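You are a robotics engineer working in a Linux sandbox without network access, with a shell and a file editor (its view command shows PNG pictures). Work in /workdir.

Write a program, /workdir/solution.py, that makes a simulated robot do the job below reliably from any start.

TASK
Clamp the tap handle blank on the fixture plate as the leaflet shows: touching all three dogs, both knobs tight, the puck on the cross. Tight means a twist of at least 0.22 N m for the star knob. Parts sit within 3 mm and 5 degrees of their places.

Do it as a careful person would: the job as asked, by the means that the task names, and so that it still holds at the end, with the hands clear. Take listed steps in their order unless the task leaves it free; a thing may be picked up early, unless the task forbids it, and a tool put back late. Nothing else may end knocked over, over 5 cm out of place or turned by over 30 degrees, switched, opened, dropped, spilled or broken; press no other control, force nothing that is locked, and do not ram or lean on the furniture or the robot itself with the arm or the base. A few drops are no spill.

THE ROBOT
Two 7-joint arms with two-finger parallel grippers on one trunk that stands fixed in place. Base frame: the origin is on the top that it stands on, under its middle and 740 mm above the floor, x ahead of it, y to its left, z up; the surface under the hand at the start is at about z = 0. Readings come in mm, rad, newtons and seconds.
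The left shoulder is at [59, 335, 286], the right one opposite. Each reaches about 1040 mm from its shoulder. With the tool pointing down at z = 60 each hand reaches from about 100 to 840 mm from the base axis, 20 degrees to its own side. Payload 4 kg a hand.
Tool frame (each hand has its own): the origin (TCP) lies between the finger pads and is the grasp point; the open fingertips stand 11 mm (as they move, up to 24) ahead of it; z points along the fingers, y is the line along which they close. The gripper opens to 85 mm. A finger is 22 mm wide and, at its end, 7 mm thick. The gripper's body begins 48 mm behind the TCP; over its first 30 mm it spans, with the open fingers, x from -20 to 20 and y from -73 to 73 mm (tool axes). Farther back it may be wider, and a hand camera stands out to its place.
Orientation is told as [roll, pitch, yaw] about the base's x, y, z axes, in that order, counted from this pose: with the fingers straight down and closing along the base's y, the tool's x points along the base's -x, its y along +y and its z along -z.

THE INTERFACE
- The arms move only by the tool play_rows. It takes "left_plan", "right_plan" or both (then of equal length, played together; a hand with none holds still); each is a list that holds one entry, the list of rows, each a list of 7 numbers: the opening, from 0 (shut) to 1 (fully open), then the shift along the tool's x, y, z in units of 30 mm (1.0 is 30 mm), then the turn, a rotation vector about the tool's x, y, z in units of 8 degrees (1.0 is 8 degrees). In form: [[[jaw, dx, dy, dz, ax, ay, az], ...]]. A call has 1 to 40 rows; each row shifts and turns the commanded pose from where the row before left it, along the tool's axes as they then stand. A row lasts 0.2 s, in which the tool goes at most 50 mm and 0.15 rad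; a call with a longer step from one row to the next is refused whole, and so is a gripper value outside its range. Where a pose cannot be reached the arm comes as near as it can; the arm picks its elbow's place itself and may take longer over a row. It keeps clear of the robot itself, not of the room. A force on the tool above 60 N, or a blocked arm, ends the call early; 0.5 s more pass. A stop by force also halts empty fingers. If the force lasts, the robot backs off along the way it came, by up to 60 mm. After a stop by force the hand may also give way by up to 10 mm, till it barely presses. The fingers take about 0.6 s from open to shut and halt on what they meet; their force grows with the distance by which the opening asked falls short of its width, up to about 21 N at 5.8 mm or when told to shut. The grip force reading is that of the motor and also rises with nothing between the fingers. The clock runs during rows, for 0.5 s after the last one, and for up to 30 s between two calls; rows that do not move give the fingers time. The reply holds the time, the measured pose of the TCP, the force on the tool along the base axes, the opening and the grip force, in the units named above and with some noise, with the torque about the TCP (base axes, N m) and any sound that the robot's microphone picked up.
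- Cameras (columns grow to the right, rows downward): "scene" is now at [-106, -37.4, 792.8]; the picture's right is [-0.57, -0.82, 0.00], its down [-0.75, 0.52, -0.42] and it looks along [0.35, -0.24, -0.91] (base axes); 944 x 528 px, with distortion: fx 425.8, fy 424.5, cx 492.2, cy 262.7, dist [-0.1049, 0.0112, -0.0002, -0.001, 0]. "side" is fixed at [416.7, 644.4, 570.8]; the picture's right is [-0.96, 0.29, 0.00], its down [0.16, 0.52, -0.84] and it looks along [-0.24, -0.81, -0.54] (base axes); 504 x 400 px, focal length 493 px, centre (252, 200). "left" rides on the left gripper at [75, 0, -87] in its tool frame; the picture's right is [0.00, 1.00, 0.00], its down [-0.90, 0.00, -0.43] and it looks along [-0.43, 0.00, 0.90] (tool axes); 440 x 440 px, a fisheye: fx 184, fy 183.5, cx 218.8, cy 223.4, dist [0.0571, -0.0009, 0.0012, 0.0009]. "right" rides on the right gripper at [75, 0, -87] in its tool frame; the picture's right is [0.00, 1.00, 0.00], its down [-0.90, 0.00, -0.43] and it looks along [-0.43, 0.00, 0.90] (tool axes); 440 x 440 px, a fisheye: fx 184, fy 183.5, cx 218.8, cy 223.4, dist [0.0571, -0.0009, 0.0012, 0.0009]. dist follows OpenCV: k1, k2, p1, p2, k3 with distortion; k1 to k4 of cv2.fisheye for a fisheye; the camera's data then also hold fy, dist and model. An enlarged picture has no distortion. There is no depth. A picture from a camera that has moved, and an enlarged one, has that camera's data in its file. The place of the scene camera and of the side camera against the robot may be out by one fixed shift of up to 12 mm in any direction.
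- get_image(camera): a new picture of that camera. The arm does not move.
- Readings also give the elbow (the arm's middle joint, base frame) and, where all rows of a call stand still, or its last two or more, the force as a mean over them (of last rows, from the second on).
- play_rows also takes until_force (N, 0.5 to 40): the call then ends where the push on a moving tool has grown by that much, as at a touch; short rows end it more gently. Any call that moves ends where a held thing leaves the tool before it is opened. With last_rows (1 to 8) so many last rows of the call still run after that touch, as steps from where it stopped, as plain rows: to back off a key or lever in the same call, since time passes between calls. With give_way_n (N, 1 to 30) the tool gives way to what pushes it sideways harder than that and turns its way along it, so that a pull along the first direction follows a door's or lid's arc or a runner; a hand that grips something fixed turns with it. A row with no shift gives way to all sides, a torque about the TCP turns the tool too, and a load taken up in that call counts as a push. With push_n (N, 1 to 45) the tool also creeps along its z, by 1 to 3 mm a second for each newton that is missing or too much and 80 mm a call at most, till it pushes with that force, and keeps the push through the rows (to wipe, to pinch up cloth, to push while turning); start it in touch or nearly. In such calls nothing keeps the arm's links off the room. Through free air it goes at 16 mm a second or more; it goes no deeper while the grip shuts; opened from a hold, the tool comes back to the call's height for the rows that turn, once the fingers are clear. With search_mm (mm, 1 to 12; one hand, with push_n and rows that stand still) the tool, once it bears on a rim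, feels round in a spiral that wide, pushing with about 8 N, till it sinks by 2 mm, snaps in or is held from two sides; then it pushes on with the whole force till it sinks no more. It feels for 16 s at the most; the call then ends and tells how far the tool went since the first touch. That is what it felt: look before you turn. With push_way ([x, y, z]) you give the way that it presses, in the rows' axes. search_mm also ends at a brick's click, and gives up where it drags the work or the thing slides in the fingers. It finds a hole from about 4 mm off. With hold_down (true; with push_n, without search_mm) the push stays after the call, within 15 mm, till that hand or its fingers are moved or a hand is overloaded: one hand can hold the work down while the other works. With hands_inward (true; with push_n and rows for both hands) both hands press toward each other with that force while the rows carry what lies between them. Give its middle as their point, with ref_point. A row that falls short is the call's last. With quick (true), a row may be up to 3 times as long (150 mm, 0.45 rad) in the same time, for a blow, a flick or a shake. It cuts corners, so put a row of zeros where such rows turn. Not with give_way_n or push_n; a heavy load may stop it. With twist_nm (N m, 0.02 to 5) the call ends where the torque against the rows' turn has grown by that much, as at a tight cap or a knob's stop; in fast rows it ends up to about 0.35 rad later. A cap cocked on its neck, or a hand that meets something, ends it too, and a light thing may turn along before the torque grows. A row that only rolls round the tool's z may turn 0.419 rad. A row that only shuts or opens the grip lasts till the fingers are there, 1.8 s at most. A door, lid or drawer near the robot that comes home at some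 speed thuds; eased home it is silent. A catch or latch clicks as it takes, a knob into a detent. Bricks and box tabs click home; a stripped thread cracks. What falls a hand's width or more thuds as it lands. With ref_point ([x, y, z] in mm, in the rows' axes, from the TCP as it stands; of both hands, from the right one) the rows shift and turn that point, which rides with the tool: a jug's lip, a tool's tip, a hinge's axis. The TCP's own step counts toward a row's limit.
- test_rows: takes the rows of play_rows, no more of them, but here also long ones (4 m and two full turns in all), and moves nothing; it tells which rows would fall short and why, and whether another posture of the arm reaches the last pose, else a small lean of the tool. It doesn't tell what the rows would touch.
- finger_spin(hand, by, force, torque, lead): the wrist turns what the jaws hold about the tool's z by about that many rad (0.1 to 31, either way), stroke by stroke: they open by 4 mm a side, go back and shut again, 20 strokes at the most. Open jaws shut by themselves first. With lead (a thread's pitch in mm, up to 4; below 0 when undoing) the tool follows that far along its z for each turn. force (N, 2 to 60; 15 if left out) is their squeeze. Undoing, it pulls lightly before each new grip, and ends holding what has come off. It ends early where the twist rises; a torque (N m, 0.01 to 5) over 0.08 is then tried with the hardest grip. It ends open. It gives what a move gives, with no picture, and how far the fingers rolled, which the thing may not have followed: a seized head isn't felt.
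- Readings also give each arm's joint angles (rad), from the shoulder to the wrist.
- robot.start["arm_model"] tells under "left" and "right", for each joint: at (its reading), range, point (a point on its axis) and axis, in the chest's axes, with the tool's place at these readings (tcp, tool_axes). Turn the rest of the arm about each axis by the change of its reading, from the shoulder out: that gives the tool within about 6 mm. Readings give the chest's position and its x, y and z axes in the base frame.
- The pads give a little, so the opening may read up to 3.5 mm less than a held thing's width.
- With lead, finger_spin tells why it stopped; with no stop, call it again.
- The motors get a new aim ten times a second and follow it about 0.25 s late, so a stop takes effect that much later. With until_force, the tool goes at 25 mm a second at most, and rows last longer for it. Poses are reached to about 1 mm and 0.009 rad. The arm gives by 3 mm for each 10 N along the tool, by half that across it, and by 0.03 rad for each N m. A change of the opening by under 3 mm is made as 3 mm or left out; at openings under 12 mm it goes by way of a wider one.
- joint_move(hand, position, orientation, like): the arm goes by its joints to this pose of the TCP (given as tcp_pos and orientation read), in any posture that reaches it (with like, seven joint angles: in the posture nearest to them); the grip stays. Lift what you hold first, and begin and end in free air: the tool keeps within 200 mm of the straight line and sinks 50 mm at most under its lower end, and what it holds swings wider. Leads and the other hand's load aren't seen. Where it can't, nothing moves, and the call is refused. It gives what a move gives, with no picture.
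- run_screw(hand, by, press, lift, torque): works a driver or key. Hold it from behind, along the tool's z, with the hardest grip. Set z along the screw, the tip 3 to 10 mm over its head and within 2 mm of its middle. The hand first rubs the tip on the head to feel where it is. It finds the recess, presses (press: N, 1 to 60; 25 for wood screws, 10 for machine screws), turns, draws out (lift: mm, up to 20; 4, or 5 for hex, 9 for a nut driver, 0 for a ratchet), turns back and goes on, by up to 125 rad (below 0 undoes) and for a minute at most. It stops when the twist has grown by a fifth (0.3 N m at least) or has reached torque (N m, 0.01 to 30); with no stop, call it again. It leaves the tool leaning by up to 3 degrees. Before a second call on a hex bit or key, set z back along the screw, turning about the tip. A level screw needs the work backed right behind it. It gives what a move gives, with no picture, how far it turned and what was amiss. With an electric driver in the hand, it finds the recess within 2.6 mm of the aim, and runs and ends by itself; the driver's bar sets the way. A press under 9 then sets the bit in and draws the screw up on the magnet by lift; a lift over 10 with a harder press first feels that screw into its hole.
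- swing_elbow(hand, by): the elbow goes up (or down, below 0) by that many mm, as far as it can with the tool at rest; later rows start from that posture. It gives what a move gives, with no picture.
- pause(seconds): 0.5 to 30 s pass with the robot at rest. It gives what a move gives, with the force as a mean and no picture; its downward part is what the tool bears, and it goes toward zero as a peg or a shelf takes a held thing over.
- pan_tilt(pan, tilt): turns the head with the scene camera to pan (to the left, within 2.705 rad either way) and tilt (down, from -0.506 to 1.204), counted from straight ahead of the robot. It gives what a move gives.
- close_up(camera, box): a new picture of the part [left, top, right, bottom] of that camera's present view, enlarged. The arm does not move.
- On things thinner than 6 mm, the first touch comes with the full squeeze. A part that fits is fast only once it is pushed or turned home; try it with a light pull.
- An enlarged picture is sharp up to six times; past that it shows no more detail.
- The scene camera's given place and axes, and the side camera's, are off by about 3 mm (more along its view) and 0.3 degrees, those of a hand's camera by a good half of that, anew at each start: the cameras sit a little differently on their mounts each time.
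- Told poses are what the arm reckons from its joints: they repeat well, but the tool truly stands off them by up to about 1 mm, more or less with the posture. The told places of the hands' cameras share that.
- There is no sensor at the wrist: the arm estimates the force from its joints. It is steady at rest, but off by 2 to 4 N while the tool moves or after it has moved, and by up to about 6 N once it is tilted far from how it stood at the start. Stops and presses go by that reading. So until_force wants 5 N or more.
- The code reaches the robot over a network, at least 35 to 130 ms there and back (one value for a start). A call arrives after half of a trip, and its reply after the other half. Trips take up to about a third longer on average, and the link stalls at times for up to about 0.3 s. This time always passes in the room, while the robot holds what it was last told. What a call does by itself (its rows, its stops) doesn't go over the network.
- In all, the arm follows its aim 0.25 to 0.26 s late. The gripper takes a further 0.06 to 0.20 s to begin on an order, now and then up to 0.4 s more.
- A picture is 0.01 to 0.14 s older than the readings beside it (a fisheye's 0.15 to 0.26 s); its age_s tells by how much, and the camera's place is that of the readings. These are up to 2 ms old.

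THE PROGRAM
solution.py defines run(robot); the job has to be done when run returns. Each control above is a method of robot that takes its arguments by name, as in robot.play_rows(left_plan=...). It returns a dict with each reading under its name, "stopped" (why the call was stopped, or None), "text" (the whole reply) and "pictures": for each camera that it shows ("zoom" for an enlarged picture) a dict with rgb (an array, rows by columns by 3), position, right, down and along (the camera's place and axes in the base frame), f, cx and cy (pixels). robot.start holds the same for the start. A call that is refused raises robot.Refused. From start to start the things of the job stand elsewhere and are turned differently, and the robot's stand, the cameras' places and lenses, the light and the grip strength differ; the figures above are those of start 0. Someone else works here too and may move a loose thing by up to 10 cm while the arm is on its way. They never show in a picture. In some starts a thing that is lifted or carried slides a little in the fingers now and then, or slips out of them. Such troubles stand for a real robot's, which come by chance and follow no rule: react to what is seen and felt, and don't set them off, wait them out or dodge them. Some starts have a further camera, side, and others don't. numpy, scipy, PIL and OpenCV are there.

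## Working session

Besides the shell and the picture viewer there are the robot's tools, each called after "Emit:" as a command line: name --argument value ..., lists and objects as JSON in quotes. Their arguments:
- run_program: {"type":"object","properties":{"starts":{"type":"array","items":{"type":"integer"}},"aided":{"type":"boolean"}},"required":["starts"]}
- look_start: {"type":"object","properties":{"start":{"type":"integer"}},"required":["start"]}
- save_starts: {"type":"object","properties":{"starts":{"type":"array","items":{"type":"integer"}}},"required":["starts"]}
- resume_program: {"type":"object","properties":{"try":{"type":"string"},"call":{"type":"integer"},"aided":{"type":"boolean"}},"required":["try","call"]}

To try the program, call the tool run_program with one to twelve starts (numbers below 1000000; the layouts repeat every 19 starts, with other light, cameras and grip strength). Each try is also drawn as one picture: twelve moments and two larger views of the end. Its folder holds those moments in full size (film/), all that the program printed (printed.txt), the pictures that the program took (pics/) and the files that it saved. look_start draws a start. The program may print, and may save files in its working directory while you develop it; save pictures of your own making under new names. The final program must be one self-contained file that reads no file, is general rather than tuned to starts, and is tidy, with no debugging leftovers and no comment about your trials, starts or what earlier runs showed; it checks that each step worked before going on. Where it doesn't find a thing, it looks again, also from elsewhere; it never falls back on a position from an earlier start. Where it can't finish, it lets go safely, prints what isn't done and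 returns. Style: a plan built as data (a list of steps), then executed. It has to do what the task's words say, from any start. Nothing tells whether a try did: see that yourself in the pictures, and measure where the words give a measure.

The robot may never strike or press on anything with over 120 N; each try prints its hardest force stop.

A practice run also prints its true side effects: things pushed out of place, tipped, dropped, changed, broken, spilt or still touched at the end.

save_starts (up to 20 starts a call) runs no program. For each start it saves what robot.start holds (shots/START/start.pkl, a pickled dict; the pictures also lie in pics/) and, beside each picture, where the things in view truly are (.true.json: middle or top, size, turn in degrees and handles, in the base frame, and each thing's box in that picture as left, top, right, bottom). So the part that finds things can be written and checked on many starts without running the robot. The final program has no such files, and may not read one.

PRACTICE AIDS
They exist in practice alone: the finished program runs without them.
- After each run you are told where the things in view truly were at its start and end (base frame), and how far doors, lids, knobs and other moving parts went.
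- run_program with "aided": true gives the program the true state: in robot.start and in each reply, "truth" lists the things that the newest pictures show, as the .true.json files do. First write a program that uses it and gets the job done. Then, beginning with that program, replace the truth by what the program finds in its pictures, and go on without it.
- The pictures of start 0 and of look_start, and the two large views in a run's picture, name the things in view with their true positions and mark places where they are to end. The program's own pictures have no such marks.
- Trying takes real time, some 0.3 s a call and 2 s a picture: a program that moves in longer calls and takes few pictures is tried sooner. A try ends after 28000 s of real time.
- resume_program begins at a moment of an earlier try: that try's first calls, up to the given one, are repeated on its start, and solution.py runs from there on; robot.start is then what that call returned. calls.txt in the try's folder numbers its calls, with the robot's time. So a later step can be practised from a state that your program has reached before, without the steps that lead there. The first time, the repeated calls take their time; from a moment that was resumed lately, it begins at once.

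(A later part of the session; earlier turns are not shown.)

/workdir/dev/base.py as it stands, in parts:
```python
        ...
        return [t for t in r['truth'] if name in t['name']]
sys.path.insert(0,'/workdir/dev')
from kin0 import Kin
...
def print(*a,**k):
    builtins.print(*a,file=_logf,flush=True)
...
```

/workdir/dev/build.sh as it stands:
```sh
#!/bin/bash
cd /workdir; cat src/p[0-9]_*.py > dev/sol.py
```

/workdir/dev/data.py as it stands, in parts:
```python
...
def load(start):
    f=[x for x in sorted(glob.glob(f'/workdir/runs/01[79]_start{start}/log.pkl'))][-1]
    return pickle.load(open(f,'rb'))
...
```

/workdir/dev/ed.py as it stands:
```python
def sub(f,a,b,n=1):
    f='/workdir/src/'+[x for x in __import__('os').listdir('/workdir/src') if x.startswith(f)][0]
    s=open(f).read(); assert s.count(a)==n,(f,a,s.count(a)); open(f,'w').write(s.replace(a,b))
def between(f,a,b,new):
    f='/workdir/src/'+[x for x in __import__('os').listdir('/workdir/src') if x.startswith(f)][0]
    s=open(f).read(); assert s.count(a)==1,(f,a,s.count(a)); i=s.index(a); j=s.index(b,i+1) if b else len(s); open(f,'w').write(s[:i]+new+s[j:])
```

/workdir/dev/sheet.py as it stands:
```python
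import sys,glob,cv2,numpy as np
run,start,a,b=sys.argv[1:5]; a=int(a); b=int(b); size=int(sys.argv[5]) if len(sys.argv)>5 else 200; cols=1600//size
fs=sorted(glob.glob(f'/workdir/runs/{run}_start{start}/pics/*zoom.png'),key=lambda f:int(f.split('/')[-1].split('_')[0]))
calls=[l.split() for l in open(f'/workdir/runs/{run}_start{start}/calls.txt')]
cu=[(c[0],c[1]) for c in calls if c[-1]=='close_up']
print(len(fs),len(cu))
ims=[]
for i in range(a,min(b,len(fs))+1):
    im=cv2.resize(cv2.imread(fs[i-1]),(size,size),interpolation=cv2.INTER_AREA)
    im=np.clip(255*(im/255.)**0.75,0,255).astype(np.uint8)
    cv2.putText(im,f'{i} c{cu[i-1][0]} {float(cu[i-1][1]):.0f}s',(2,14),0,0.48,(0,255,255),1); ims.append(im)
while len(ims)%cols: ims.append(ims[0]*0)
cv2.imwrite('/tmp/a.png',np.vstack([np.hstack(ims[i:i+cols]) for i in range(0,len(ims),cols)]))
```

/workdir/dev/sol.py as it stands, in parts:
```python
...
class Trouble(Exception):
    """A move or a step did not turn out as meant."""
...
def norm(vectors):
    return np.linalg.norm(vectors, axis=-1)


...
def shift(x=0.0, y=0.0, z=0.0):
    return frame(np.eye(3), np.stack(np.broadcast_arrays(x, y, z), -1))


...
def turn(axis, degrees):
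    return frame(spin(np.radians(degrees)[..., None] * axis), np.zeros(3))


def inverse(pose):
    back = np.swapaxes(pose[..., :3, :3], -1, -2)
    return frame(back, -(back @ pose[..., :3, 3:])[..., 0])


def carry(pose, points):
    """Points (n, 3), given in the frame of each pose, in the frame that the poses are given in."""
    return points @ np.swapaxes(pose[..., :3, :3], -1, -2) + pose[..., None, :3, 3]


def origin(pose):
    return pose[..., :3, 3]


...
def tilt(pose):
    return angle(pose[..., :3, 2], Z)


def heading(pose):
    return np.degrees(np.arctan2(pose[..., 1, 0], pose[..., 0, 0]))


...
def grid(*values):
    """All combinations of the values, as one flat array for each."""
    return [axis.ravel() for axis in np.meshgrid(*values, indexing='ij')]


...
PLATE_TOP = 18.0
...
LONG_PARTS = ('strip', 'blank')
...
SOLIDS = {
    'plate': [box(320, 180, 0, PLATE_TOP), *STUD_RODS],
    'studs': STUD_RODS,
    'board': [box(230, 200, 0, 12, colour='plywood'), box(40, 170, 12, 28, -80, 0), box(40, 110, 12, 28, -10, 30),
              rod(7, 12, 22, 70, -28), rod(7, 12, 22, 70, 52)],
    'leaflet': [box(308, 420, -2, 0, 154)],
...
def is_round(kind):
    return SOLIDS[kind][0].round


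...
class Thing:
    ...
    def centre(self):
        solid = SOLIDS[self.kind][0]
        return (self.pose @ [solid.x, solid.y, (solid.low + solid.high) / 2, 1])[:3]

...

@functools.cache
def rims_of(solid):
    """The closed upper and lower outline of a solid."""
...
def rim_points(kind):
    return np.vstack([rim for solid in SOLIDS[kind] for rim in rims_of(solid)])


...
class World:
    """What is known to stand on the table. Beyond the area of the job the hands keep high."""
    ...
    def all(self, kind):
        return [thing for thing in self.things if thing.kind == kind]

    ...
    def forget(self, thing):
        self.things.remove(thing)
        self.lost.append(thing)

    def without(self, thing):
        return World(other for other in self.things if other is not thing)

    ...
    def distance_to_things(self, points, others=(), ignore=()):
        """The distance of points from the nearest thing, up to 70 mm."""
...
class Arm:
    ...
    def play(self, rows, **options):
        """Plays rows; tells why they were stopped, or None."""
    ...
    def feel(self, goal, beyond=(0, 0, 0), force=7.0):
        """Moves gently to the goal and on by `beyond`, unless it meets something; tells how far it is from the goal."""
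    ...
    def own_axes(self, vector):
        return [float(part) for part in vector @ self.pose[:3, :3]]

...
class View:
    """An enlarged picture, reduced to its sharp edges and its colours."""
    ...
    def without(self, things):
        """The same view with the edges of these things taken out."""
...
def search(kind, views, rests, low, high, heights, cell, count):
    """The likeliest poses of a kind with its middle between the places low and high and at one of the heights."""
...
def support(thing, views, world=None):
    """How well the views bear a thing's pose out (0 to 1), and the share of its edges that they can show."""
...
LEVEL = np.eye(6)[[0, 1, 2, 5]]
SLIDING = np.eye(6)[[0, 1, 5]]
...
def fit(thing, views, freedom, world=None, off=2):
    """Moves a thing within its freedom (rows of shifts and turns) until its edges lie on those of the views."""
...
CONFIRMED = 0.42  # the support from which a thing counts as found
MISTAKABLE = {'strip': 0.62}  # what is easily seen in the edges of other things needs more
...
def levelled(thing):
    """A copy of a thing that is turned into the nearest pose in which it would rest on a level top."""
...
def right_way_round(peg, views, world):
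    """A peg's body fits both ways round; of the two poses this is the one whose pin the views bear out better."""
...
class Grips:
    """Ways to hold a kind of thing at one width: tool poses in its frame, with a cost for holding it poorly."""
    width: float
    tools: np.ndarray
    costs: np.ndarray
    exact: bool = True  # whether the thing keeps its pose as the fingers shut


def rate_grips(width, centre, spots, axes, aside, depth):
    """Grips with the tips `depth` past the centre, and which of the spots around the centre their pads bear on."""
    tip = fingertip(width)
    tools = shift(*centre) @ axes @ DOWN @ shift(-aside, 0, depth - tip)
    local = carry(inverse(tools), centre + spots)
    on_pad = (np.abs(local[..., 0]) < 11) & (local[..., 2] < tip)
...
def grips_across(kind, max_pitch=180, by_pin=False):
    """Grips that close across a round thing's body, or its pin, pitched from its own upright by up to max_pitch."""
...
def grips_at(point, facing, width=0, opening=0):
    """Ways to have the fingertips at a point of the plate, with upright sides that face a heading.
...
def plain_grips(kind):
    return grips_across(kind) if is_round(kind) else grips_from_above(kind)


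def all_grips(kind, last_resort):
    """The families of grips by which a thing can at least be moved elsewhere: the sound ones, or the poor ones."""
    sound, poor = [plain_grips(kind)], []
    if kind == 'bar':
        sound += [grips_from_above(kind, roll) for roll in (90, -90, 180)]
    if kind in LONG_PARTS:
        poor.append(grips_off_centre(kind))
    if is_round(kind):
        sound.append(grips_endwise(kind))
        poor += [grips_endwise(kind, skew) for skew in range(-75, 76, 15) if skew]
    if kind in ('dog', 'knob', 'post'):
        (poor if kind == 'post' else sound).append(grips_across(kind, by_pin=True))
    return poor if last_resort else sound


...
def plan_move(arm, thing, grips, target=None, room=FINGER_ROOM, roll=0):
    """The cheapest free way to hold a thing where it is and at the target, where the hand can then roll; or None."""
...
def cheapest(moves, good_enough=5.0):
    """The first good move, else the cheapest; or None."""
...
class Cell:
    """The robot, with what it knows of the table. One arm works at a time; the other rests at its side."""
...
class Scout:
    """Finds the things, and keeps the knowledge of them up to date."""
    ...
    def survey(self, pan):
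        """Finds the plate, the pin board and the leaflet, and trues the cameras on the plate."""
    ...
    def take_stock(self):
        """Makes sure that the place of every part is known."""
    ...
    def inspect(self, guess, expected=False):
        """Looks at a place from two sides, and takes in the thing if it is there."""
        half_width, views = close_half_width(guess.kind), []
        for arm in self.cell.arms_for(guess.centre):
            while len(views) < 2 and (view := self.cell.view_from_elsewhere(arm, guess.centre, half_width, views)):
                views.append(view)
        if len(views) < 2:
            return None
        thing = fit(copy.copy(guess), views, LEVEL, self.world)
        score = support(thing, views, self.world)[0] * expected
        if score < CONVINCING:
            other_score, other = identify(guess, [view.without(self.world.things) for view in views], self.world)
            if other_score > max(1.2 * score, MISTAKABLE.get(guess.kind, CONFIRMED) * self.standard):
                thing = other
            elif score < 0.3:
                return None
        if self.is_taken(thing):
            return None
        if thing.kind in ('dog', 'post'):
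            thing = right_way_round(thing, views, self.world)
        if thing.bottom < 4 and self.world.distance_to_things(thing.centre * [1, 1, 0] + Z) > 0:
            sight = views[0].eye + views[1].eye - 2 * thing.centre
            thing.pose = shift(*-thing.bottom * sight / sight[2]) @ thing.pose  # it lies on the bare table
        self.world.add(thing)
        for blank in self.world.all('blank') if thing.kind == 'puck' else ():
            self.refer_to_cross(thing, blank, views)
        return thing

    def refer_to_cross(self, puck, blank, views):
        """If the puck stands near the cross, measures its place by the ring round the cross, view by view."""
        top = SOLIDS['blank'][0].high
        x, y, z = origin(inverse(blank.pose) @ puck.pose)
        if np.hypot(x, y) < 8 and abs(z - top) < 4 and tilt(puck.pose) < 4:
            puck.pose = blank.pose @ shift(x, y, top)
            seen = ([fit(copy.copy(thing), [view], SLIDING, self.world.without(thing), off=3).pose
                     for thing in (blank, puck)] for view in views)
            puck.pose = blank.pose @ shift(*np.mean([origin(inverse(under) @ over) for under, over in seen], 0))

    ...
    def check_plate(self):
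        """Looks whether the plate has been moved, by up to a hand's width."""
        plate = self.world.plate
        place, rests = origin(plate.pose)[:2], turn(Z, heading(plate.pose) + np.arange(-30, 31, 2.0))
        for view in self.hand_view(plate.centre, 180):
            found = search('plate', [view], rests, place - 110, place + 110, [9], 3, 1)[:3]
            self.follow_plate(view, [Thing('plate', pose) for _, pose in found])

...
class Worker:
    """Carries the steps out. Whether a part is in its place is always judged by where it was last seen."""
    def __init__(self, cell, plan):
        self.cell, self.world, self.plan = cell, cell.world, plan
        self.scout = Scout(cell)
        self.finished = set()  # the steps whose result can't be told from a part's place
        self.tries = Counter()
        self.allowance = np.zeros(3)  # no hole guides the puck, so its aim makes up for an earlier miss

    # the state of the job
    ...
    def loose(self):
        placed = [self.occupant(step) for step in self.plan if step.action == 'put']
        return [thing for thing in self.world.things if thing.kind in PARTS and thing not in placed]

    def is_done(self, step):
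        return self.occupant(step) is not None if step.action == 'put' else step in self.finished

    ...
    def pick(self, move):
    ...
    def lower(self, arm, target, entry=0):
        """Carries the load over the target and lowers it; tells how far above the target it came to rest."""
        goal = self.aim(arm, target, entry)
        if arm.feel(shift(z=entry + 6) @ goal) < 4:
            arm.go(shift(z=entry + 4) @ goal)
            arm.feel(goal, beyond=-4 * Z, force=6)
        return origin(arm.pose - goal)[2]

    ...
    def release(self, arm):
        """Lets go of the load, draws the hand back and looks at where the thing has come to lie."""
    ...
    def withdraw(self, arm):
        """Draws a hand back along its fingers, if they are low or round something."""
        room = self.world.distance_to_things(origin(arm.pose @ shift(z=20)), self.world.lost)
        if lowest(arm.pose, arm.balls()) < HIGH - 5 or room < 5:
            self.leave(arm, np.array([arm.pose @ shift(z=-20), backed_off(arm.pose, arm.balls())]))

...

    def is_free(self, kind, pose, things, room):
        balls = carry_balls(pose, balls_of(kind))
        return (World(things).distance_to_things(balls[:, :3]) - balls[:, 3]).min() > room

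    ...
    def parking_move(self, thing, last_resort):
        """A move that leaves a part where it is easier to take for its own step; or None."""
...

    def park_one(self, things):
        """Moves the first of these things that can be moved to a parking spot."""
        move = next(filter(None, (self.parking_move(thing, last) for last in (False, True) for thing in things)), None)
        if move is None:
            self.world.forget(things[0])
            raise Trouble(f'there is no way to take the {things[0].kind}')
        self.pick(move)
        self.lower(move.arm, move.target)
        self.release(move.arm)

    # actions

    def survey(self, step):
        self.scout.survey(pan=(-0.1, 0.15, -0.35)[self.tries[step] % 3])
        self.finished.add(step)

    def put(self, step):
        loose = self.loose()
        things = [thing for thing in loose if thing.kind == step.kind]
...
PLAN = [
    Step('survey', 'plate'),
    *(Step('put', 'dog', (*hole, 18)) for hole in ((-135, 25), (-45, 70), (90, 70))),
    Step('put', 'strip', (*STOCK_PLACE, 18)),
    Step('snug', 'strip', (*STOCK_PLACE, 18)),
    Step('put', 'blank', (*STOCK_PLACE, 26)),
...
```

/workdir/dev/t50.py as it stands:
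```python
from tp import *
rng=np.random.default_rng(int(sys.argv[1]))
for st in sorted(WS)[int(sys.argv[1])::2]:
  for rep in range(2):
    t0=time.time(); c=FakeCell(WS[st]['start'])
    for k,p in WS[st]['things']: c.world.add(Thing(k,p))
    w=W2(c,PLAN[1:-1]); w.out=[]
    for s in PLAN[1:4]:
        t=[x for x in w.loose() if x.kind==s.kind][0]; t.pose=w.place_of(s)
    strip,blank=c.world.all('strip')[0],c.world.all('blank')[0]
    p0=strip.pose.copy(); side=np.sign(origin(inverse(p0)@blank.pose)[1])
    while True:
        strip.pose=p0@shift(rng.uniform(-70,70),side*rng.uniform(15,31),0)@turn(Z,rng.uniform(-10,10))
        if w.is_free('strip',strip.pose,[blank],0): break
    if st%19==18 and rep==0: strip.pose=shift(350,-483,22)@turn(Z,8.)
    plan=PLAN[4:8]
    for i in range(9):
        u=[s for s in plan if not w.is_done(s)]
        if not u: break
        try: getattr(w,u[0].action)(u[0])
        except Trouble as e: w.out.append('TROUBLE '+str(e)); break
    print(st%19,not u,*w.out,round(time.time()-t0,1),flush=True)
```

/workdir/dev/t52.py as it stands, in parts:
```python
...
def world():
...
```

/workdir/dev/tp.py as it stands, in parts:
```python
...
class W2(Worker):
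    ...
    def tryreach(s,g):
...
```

```bash
cd /workdir; cp dev/sol.py /tmp/sol_071.py; python - <<'EOF'
import sys; sys.path.insert(0,'/workdir/dev')
from ed import *
sub('p8', '''        plate = self.world.plate
        others = [Thing('studs', plate.pose), *(other for other in self.world.things if other not in (thing, plate))]
        earlier''', '''        plate, others = self.world.plate, self.neighbours(thing)
        earlier''')
sub('p8', '''    def is_free(self, kind, pose, things, room):''', '''    def neighbours(self, thing):
        """All that may stand in a thing's way on the plate."""
        plate = self.world.plate
        return [Thing('studs', plate.pose), *(other for other in self.world.things if other not in (thing, plate))]

    def is_free(self, kind, pose, things, room):''')
sub('p8', '''        self.tries = Counter()
''', '''        self.tries = Counter()
        self.refusals = Counter()  # how often a kind of part has been found out of reach of every grip
''')
between('p8', '''    def park_one(self, things):''', '''    # actions''', '''    def drag(self, thing):
        """Draws a small part toward where it has the most room, with the shut fingertips pressed on its top."""
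        ways = turn(Z, np.arange(0, 360, 15.0))
        ahead = thing.centre + origin(ways[:, None] @ shift(np.array([15, 30, 45])))
        way = ways[World(self.neighbours(thing)).distance_to_things(ahead).sum(1).argmax()]
        top = carry(thing.pose, rim_points(thing.kind))[:, 2].max()
        start = inverse(self.world.plate.pose) @ shift(*thing.centre[:2], top + 6) @ way
        arm, pose = self.reach(grips_at(origin(start), heading(start) + 90))
        self.world.forget(thing)
        if arm.feel(shift(z=-12) @ pose, force=6) > 1.5:
            rows = arm.rows([shift(*22 * way[:3, 0]) @ arm.pose], step=3)
            arm.play(rows, push_n=6, push_way=arm.own_axes(-Z))
        self.withdraw(arm)

    def park_one(self, things):
        """Moves the first of these things that can be moved to a parking spot.

        If none can, the first is looked at anew; if that has not helped and it is small, it is dragged into the open.
        """
        move = next(filter(None, (self.parking_move(thing, last) for last in (False, True) for thing in things)), None)
        if move is None:
            kind = things[0].kind
            self.refusals[kind] += 1
            if is_round(kind) and self.refusals[kind] % 2 == 0:
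                return self.drag(things[0])
            self.world.forget(things[0])
            raise Trouble(f'there is no way to take the {kind}')
        self.pick(move)
        self.lower(move.arm, move.target)
        self.release(move.arm)

''')
EOF
bash dev/build.sh; cd dev; grep -n "def drag" -B3 -A3 sol.py | head; grep -n "# actions" -B4 -A3 sol.py; cat > t53.py <<'EOF'
from tp import *
import types
d=pickle.load(open('../runs/072_start275/insp2.pkl','rb'))
views=[]
for v in d['views']:
    x=View.__new__(View); x.__dict__.update(v); x.camera=types.SimpleNamespace(correction=v['corr'],cast=v['cast']); views.append(x)
rng=np.random.default_rng(1); bad=0
for i in range(24):
    W=World(Thing(k,p) for k,p in d['things']); it=iter(views)
    cell=types.SimpleNamespace(world=W,arms_for=lambda p:[0],view_from_elsewhere=lambda *a:next(it))
    W.add=W.things.append
    s=Scout(cell); g=Thing('strip',d['guess']@shift(rng.uniform(-6,6),rng.uniform(-12,12),rng.uniform(-4,12))@turn(Z,rng.uniform(-2,2))@turn(Y,rng.choice([0,rng.uniform(-6,6)])))
    t=s.inspect(g,expected=True)
    f=lambda t:(origin(inverse(W.plate.pose)@t.pose).round(1).tolist(),round(float(tilt(t.pose)),1))
    ok=t and abs(t.pose[2,3]-18)<3.5 and tilt(t.pose)<1.5 and norm(np.array(f(t)[0][:2])-[4,30])<3
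    if not ok: bad+=1; print(f(g),'->',t and (f(t),round(support(t,views,W.without(t))[0],2)))
print('bad',bad)
EOF
cat > t54.py <<'EOF'
exec(open('t52.py').read().split('import itertools')[0])
class W3(W2):
    def reach(s,g): print('reach',s.tryreach(g)); raise Trouble('x')
for xy in((-116,-25),(-64,-20),(116,-25),(64,-22),(-112,-40),(0,-14)):
    c,w,step=world(); w.__class__=W3; t=[x for x in w.loose() if x.kind=='knob'][0]
    t.pose=P@shift(*xy,18)
    try: w.drag(t)
    except Trouble as e: pass
EOF
timeout 60 python t53.py & timeout 60 python t54.py; wait
```

```text
1908-                move.cost += 10 * (self.direct_move(other, self.open_places(step.kind)[1]) is None)
1909-        return cheapest(moves)
1910-
1911:    def drag(self, thing):
1912-        """Draws a small part toward where it has the most room, with the shut fingertips pressed on its top."""
1913-        ways = turn(Z, np.arange(0, 360, 15.0))
1914-        ahead = thing.centre + origin(ways[:, None] @ shift(np.array([15, 30, 45])))
1938-        self.pick(move)
1939-        self.lower(move.arm, move.target)
1940-        self.release(move.arm)
1941-
1942:    # actions
1943-
1944-    def survey(self, step):
1945-        self.scout.survey(pan=(-0.1, 0.15, -0.35)[self.tries[step] % 3])
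[ 270.34 -150.79    0.  ] -90.07387433438883 [-116.75  -25.49   30.  ] [-90.76 -20.46  80.  ] put the knob at (90, -20)
reach NONE
reach NONE
reach NONE
reach l5/15
reach r6/30
reach r2/15
([5.9, 29.9, 20.9], 3.1) -> (([5.9, 30.1, 19.3], 3.1), np.float64(0.53))
bad 1
```

```bash
cd /workdir; python - <<'EOF'
import sys; sys.path.insert(0,'/workdir/dev')
from ed import *
sub('p6', '''    exact: bool = True  # whether the thing keeps its pose as the fingers shut
''', '''    exact: bool = True  # whether the thing keeps its pose as the fingers shut

    def spread(self, way, offsets):
        """These grips shifted along a way by each of the offsets, at a cost."""
        along, index = grid(offsets, np.arange(len(self.tools)))
        tools = shift(*np.outer(way, along)) @ self.tools[index]
        return Grips(self.width, tools, self.costs[index] + np.abs(along) / 10)
''')
between('p6', '''@functools.cache
def grips_off_centre(kind):''', '''@functools.cache
def grips_endwise(''', '')
sub('p6', 'poor.append(grips_off_centre(kind))', 'poor.append(plain_grips(kind).spread(X, (-60, -40, -20, 20, 40, 60)))')
sub('p8', 'self.reach(grips_at(origin(start), heading(start) + 90))', 'self.reach(grips_at(origin(start), heading(start) + 90).spread(start[:3, 0], range(0, 16, 3)))')
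sub('p7', '''        thing = fit(copy.copy(guess), views, LEVEL, self.world)
''', '''        thing = fit(levelled(guess) if guess.kind in LONG_PARTS else copy.copy(guess), views, LEVEL, self.world)
''')
sub('p7', '''            if other_score > max(1.2 * score, MISTAKABLE.get(guess.kind, CONFIRMED) * self.standard):
''', '''            needed = MISTAKABLE.get(guess.kind, CONFIRMED) if score < 0.3 else CONFIRMED
            if other_score > max(1.2 * score, needed * self.standard):
''')
sub('p7', '''            thing = right_way_round(thing, views, self.world)
''', '''            thing = right_way_round(thing, views, self.world)
        if thing.kind in LONG_PARTS:
            thing = self.bedded(thing, views)
''')
sub('p7', '''    def refer_to_cross(self''', '''    def bedded(self, thing, views):
        """A long part over the plate is taken to lie flat on it, or on the strip, unless the views speak against it."""
        place, thickness = thing.centre[:2], SOLIDS[thing.kind][0].high
        beds = [top for top in (PLATE_TOP, PLATE_TOP + SOLIDS['strip'][0].high)
                if self.world.distance_to_things(np.r_[place, top - 2]) < 0]
        if not beds:
            return thing
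        rests = turn(Z, heading(thing.pose) + np.arange(-4, 5.0))
        pose = search(thing.kind, views, rests, place - 18, place + 18, [max(beds) + thickness / 2], 1.5, 1)[0][1]
        flat = fit(Thing(thing.kind, pose), views, SLIDING, self.world)
        return flat if 1.15 * support(flat, views, self.world)[0] > support(thing, views, self.world)[0] else thing

    def refer_to_cross(self''')
EOF
bash dev/build.sh; cd dev; grep -n "def grips_endwise" -B5 sol.py; sed -i 's/    if not ok: bad/    if i<3: print(f(t),round(support(t,views,W.without(t))[0],2))\n    if not ok: bad/' t53.py; timeout 60 python t53.py & timeout 60 python t54.py; wait; awk 'length>120' sol.py; cd ..; cp dev/sol.py solution.py; cat >> solution.py <<'EOF'


def run(robot):
    w = Worker(Cell(robot), PLAN)
    w.survey(PLAN[0]); w.scout.take_stock()
    def rel(t):
        p = inverse(w.world.plate.pose) @ t.pose
        return origin(p).round(1).tolist(), round(float(tilt(p)), 1)
    knob = min(w.world.all('knob'), key=lambda t: tilt(t.pose))
    target = w.world.plate.pose @ shift(-118, -25, 18)
    move = cheapest(plan_move(a, knob, grips_across('knob'), target) for a in w.cell.arms)
    w.pick(move); w.lower(move.arm, move.target); knob = w.release(move.arm); print('set', rel(knob))
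    spread = Grips.spread
    for offsets in ([9], [0]):
        Grips.spread = lambda s, way, o: spread(s, way, offsets)
        w.drag(knob); print(w.cell.reply['text'][:0], 'dragged'); w.scout.take_stock()
        knob = min(w.world.all('knob'), key=lambda t: norm(t.centre - origin(target))); print(offsets, rel(knob))
        if offsets == [9]:
            move = cheapest(plan_move(a, knob, grips_across('knob'), target) for a in w.cell.arms)
            if move is None: break
            w.pick(move); w.lower(move.arm, move.target); knob = w.release(move.arm); print('set', rel(knob))
EOF
```

```text
1146-    tools = shift(solid.x, 0, solid.high / 2) @ turn(X, -float(roll)) @ tools
1147-    return Grips(width, tools[usable], (costs + np.abs(pitch) / 60)[usable])
1148-
1149-
1150-@functools.cache
1151:def grips_endwise(kind, skew=0):
[ 270.34 -150.79    0.  ] -90.07387433438883 [-116.75  -25.49   30.  ] [-90.76 -20.46  80.  ] put the knob at (90, -20)
reach r3/15
reach l4/15
reach l2/0
reach r5/15
reach r3/0
reach r2/15
([4.2, 30.3, 18.0], 0.0) 0.66
([4.2, 30.3, 18.0], 0.0) 0.66
([4.2, 30.3, 18.0], 0.0) 0.66
bad 0
```

Emit:
run_program --starts '[267]' --aided true

```text
start 267: the program ran to its end; ended at 233 s after 145 calls; force stops 0; side effects: none; picture: runs/073_start267/film.png
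truly, at the start (base frame, mm): fixture plate middle [220.0, -100.0, 35.0], turned -90.0 degrees; brass stop dog middle [207.0, 187.0, 30.0], turned -170.0 degrees; brass stop dog middle [319.0, 103.0, 18.0], turned -36.0 degrees; brass stop dog middle [133.0, 220.0, 30.0], turned 78.0 degrees; fiberboard spoil strip middle [291.0, -547.0, 26.0], turned 1.0 degrees; walnut tap handle blank middle [290.0, -460.0, 34.0], turned 1.0 degrees; touch-off puck middle [282.0, 100.0, 14.0], turned -95.0 degrees; heel post middle [170.0, 323.0, 15.0], turned 39.0 degrees; clamp bar middle [230.0, -382.0, 28.0], turned -89.0 degrees; heel post middle [295.0, 229.0, 23.0], turned -94.0 degrees; clamp bar middle [350.0, -381.0, 28.0], turned -89.0 degrees; star knob middle [346.0, 173.0, 24.0], turned 70.0 degrees; star knob middle [279.0, 173.0, 24.0], turned -151.0 degrees; fixture leaflet middle [511.0, -91.0, 133.0], turned -86.0 degrees; green t-shirt middle [498.0, 678.0, 48.0], its own corners (two of the hem, then the upper outer ends) [[592.0, 686.0, 7.0], [487.0, 658.0, 6.0], [579.0, 807.0, 16.0], [567.0, 618.0, 5.0]], the middle of its top edge [388.0, 710.0, 9.0], 12% lying open; shirt tub middle [490.0, 700.0, 43.0], turned -90.0 degrees
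truly, at the end (base frame, mm): fixture plate middle [220.0, -100.0, 35.0], turned -90.0 degrees; brass stop dog middle [207.0, 187.0, 30.0], turned -170.0 degrees; brass stop dog middle [319.0, 103.0, 18.0], turned -36.0 degrees; brass stop dog middle [133.0, 220.0, 30.0], turned 78.0 degrees; fiberboard spoil strip middle [291.0, -547.0, 26.0], turned 1.0 degrees; walnut tap handle blank middle [290.0, -460.0, 34.0], turned 1.0 degrees; touch-off puck middle [282.0, 100.0, 14.0], turned -95.0 degrees; heel post middle [170.0, 323.0, 15.0], turned 40.0 degrees; clamp bar middle [230.0, -382.0, 28.0], turned -89.0 degrees; heel post middle [295.0, 229.0, 23.0], turned -94.0 degrees; clamp bar middle [350.0, -381.0, 28.0], turned -89.0 degrees; star knob middle [346.0, 173.0, 24.0], turned 70.0 degrees; star knob middle [190.0, 25.0, 32.0], turned -100.0 degrees; pin board middle [245.0, 212.0, 14.0], turned -90.0 degrees; folded green t-shirt middle [94.0, 716.0, 29.0], turned -89.0 degrees; folded green t-shirt middle [111.0, 721.0, 9.0], turned -91.0 degrees
set ([-117.5, -24.5, 18.3], 0.0)
 dragged
[9] ([-120.7, -25.4, 25.2], 47.4)
set ([-114.3, -24.0, 19.2], 0.0)
 dragged
[0] ([-117.3, -25.4, 24.9], 48.1)
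```

```bash
cd /workdir; cp dev/sol.py solution.py; n=$(ls runs/073_start267/pics/*zoom.png | wc -l); python dev/sheet.py 073 267 $((n-15)) $n; tail -32 runs/073_start267/calls.txt | paste - - - -
```

```text
54 54
114 189.4 s test_rows	115 192.2 s play_rows	116 194.3 s play_rows	117 196.1 s play_rows
118 197.7 s play_rows	119 198.9 s play_rows	120 203.2 s play_rows	121 203.3 s close_up
122 203.5 s close_up	123 204.6 s play_rows	124 208.0 s play_rows	125 209.0 s play_rows
126 210.3 s play_rows	127 211.3 s play_rows	128 212.5 s play_rows	129 215.2 s play_rows
130 215.3 s close_up	131 217.1 s play_rows	132 217.2 s close_up	133 219.2 s play_rows
134 219.3 s close_up	135 219.5 s test_rows	136 222.1 s play_rows	137 223.9 s play_rows
138 225.3 s play_rows	139 226.4 s play_rows	140 228.7 s play_rows	141 229.9 s play_rows
142 230.9 s play_rows	143 231.0 s close_up	144 232.9 s play_rows	145 233.0 s close_up
```

View /tmp/a.png

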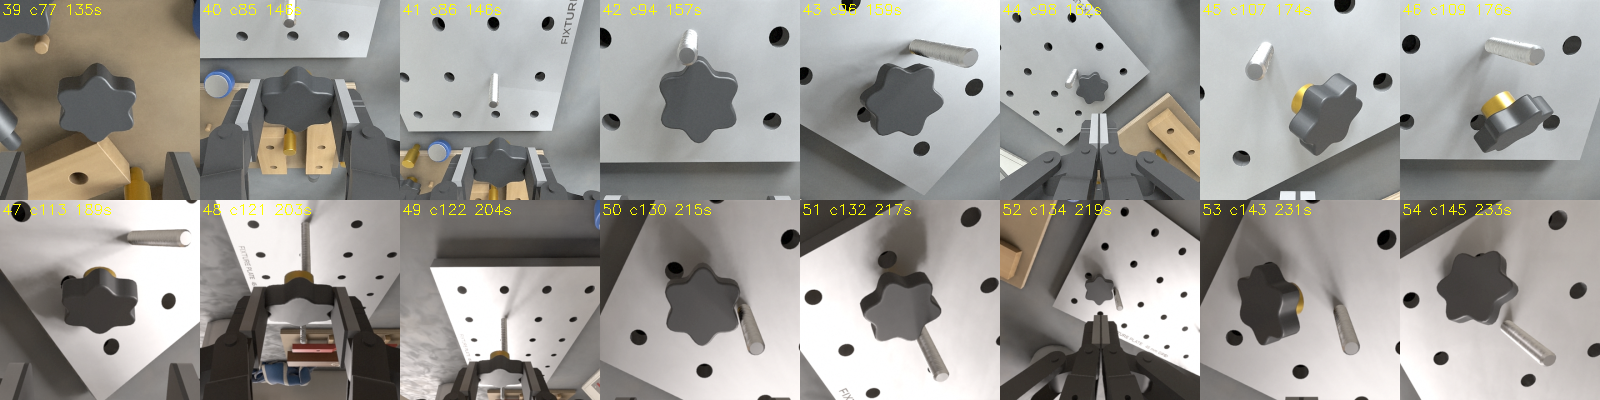

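```bash
cd /workdir/dev; cat > t55.py <<'EOF'
exec(open('t52.py').read().split('import itertools')[0])
for az,yaw in((210,0),(210,30),(195,15),(180,0)):
    c,w,step=world(); t=[x for x in w.loose() if x.kind=='knob'][0]
    t.pose=P@shift(-119,-26,25)@turn(Z,float(az))@turn(Y,47.5)@turn(Z,float(yaw))
    for i in range(3):
        if w.is_done(step): break
        try: w.put(step)
        except Trouble as e: w.out.append('TROUBLE '+str(e)); break
    print(az,yaw,w.is_done(step),w.out,flush=True)
EOF
timeout 40 python t55.py & (timeout 40 python t50.py 0 | cut -d' ' -f2 | sort | uniq -c); wait; cd ..; bash dev/build.sh; cp dev/sol.py solution.py; python -m pyflakes solution.py 2>&1 | head; diff /tmp/sol_071.py solution.py; tail -3 solution.py
```

```text
[ 270.34 -150.79    0.  ] -90.07387433438883 [-116.75  -25.49   30.  ] [-90.76 -20.46  80.  ] put the knob at (90, -20)
210 0 True ['PARK:knobR6(18>30)', 'knobL2(0>0)']
210 30 True ['PARK:knobR8(35>15)', 'knobL2(0>0)']
195 15 True ['PARK:knobR5(20>30)', 'knobL2(0>0)']
180 0 True ['PARK:knobR10(33>15)', 'knobL2(0>0)']
     20 True
python3.13: No module named pyflakes
1099a1100,1105
>     def spread(self, way, offsets):
>         """These grips shifted along a way by each of the offsets, at a cost."""
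>         along, index = grid(offsets, np.arange(len(self.tools)))
>         tools = shift(*np.outer(way, along)) @ self.tools[index]
>         return Grips(self.width, tools, self.costs[index] + np.abs(along) / 10)
> 
1145,1152d1150
< def grips_off_centre(kind):
<     """Grips across a long part away from its middle."""
<     grips = grips_from_above(kind)
<     along, index = grid((-60, -40, -20, 20, 40, 60), np.arange(len(grips.tools)))
<     return Grips(grips.width, shift(x=along) @ grips.tools[index], grips.costs[index] + np.abs(along) / 10)
< 
< 
< @functools.cache
1186c1184
<         poor.append(grips_off_centre(kind))
---
>         poor.append(plain_grips(kind).spread(X, (-60, -40, -20, 20, 40, 60)))
1497c1495
<         thing = fit(copy.copy(guess), views, LEVEL, self.world)
---
>         thing = fit(levelled(guess) if guess.kind in LONG_PARTS else copy.copy(guess), views, LEVEL, self.world)
1501c1499,1500
<             if other_score > max(1.2 * score, MISTAKABLE.get(guess.kind, CONFIRMED) * self.standard):
---
>             needed = MISTAKABLE.get(guess.kind, CONFIRMED) if score < 0.3 else CONFIRMED
>             if other_score > max(1.2 * score, needed * self.standard):
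1508a1508,1509
>         if thing.kind in LONG_PARTS:
>             thing = self.bedded(thing, views)
1516a1518,1529
>     def bedded(self, thing, views):
>         """A long part over the plate is taken to lie flat on it, or on the strip, unless the views speak against it."""
>         place, thickness = thing.centre[:2], SOLIDS[thing.kind][0].high
>         beds = [top for top in (PLATE_TOP, PLATE_TOP + SOLIDS['strip'][0].high)
>                 if self.world.distance_to_things(np.r_[place, top - 2]) < 0]
>         if not beds:
>             return thing
>         rests = turn(Z, heading(thing.pose) + np.arange(-4, 5.0))
>         pose = search(thing.kind, views, rests, place - 18, place + 18, [max(beds) + thickness / 2], 1.5, 1)[0][1]
>         flat = fit(Thing(thing.kind, pose), views, SLIDING, self.world)
>         return flat if 1.15 * support(flat, views, self.world)[0] > support(thing, views, self.world)[0] else thing
> 
1633a1647
>         self.refusals = Counter()  # how often a kind of part has been found out of reach of every grip
1858a1873,1877
>     def neighbours(self, thing):
>         """All that may stand in a thing's way on the plate."""
>         plate = self.world.plate
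>         return [Thing('studs', plate.pose), *(other for other in self.world.things if other not in (thing, plate))]
> 
1865,1866c1884
<         plate = self.world.plate
<         others = [Thing('studs', plate.pose), *(other for other in self.world.things if other not in (thing, plate))]
---
>         plate, others = self.world.plate, self.neighbours(thing)
1905a1924,1937
>     def drag(self, thing):
>         """Draws a small part toward where it has the most room, with the shut fingertips pressed on its top."""
>         ways = turn(Z, np.arange(0, 360, 15.0))
>         ahead = thing.centre + origin(ways[:, None] @ shift(np.array([15, 30, 45])))
>         way = ways[World(self.neighbours(thing)).distance_to_things(ahead).sum(1).argmax()]
>         top = carry(thing.pose, rim_points(thing.kind))[:, 2].max()
>         start = inverse(self.world.plate.pose) @ shift(*thing.centre[:2], top + 6) @ way
>         arm, pose = self.reach(grips_at(origin(start), heading(start) + 90).spread(start[:3, 0], range(0, 16, 3)))
>         self.world.forget(thing)
>         if arm.feel(shift(z=-12) @ pose, force=6) > 1.5:
>             rows = arm.rows([shift(*22 * way[:3, 0]) @ arm.pose], step=3)
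>             arm.play(rows, push_n=6, push_way=arm.own_axes(-Z))
>         self.withdraw(arm)
> 
1907c1939,1942
<         """Moves the first of these things that can be moved to a parking spot."""
---
>         """Moves the first of these things that can be moved to a parking spot.
> 
>         If none can, the first is looked at anew; if that has not helped and it is small, it is dragged into the open.
>         """
1909a1945,1948
>             kind = things[0].kind
>             self.refusals[kind] += 1
>             if is_round(kind) and self.refusals[kind] % 2 == 0:
>                 return self.drag(things[0])
1911c1950
<             raise Trouble(f'there is no way to take the {things[0].kind}')
---
>             raise Trouble(f'there is no way to take the {kind}')
    except (Trouble, robot.Refused) as trouble:
        print(f'Trouble on the way to rest: {trouble}')
    print('Not done: ' + '; '.join(map(str, undone())) if undone() else 'The blank is clamped.')
```

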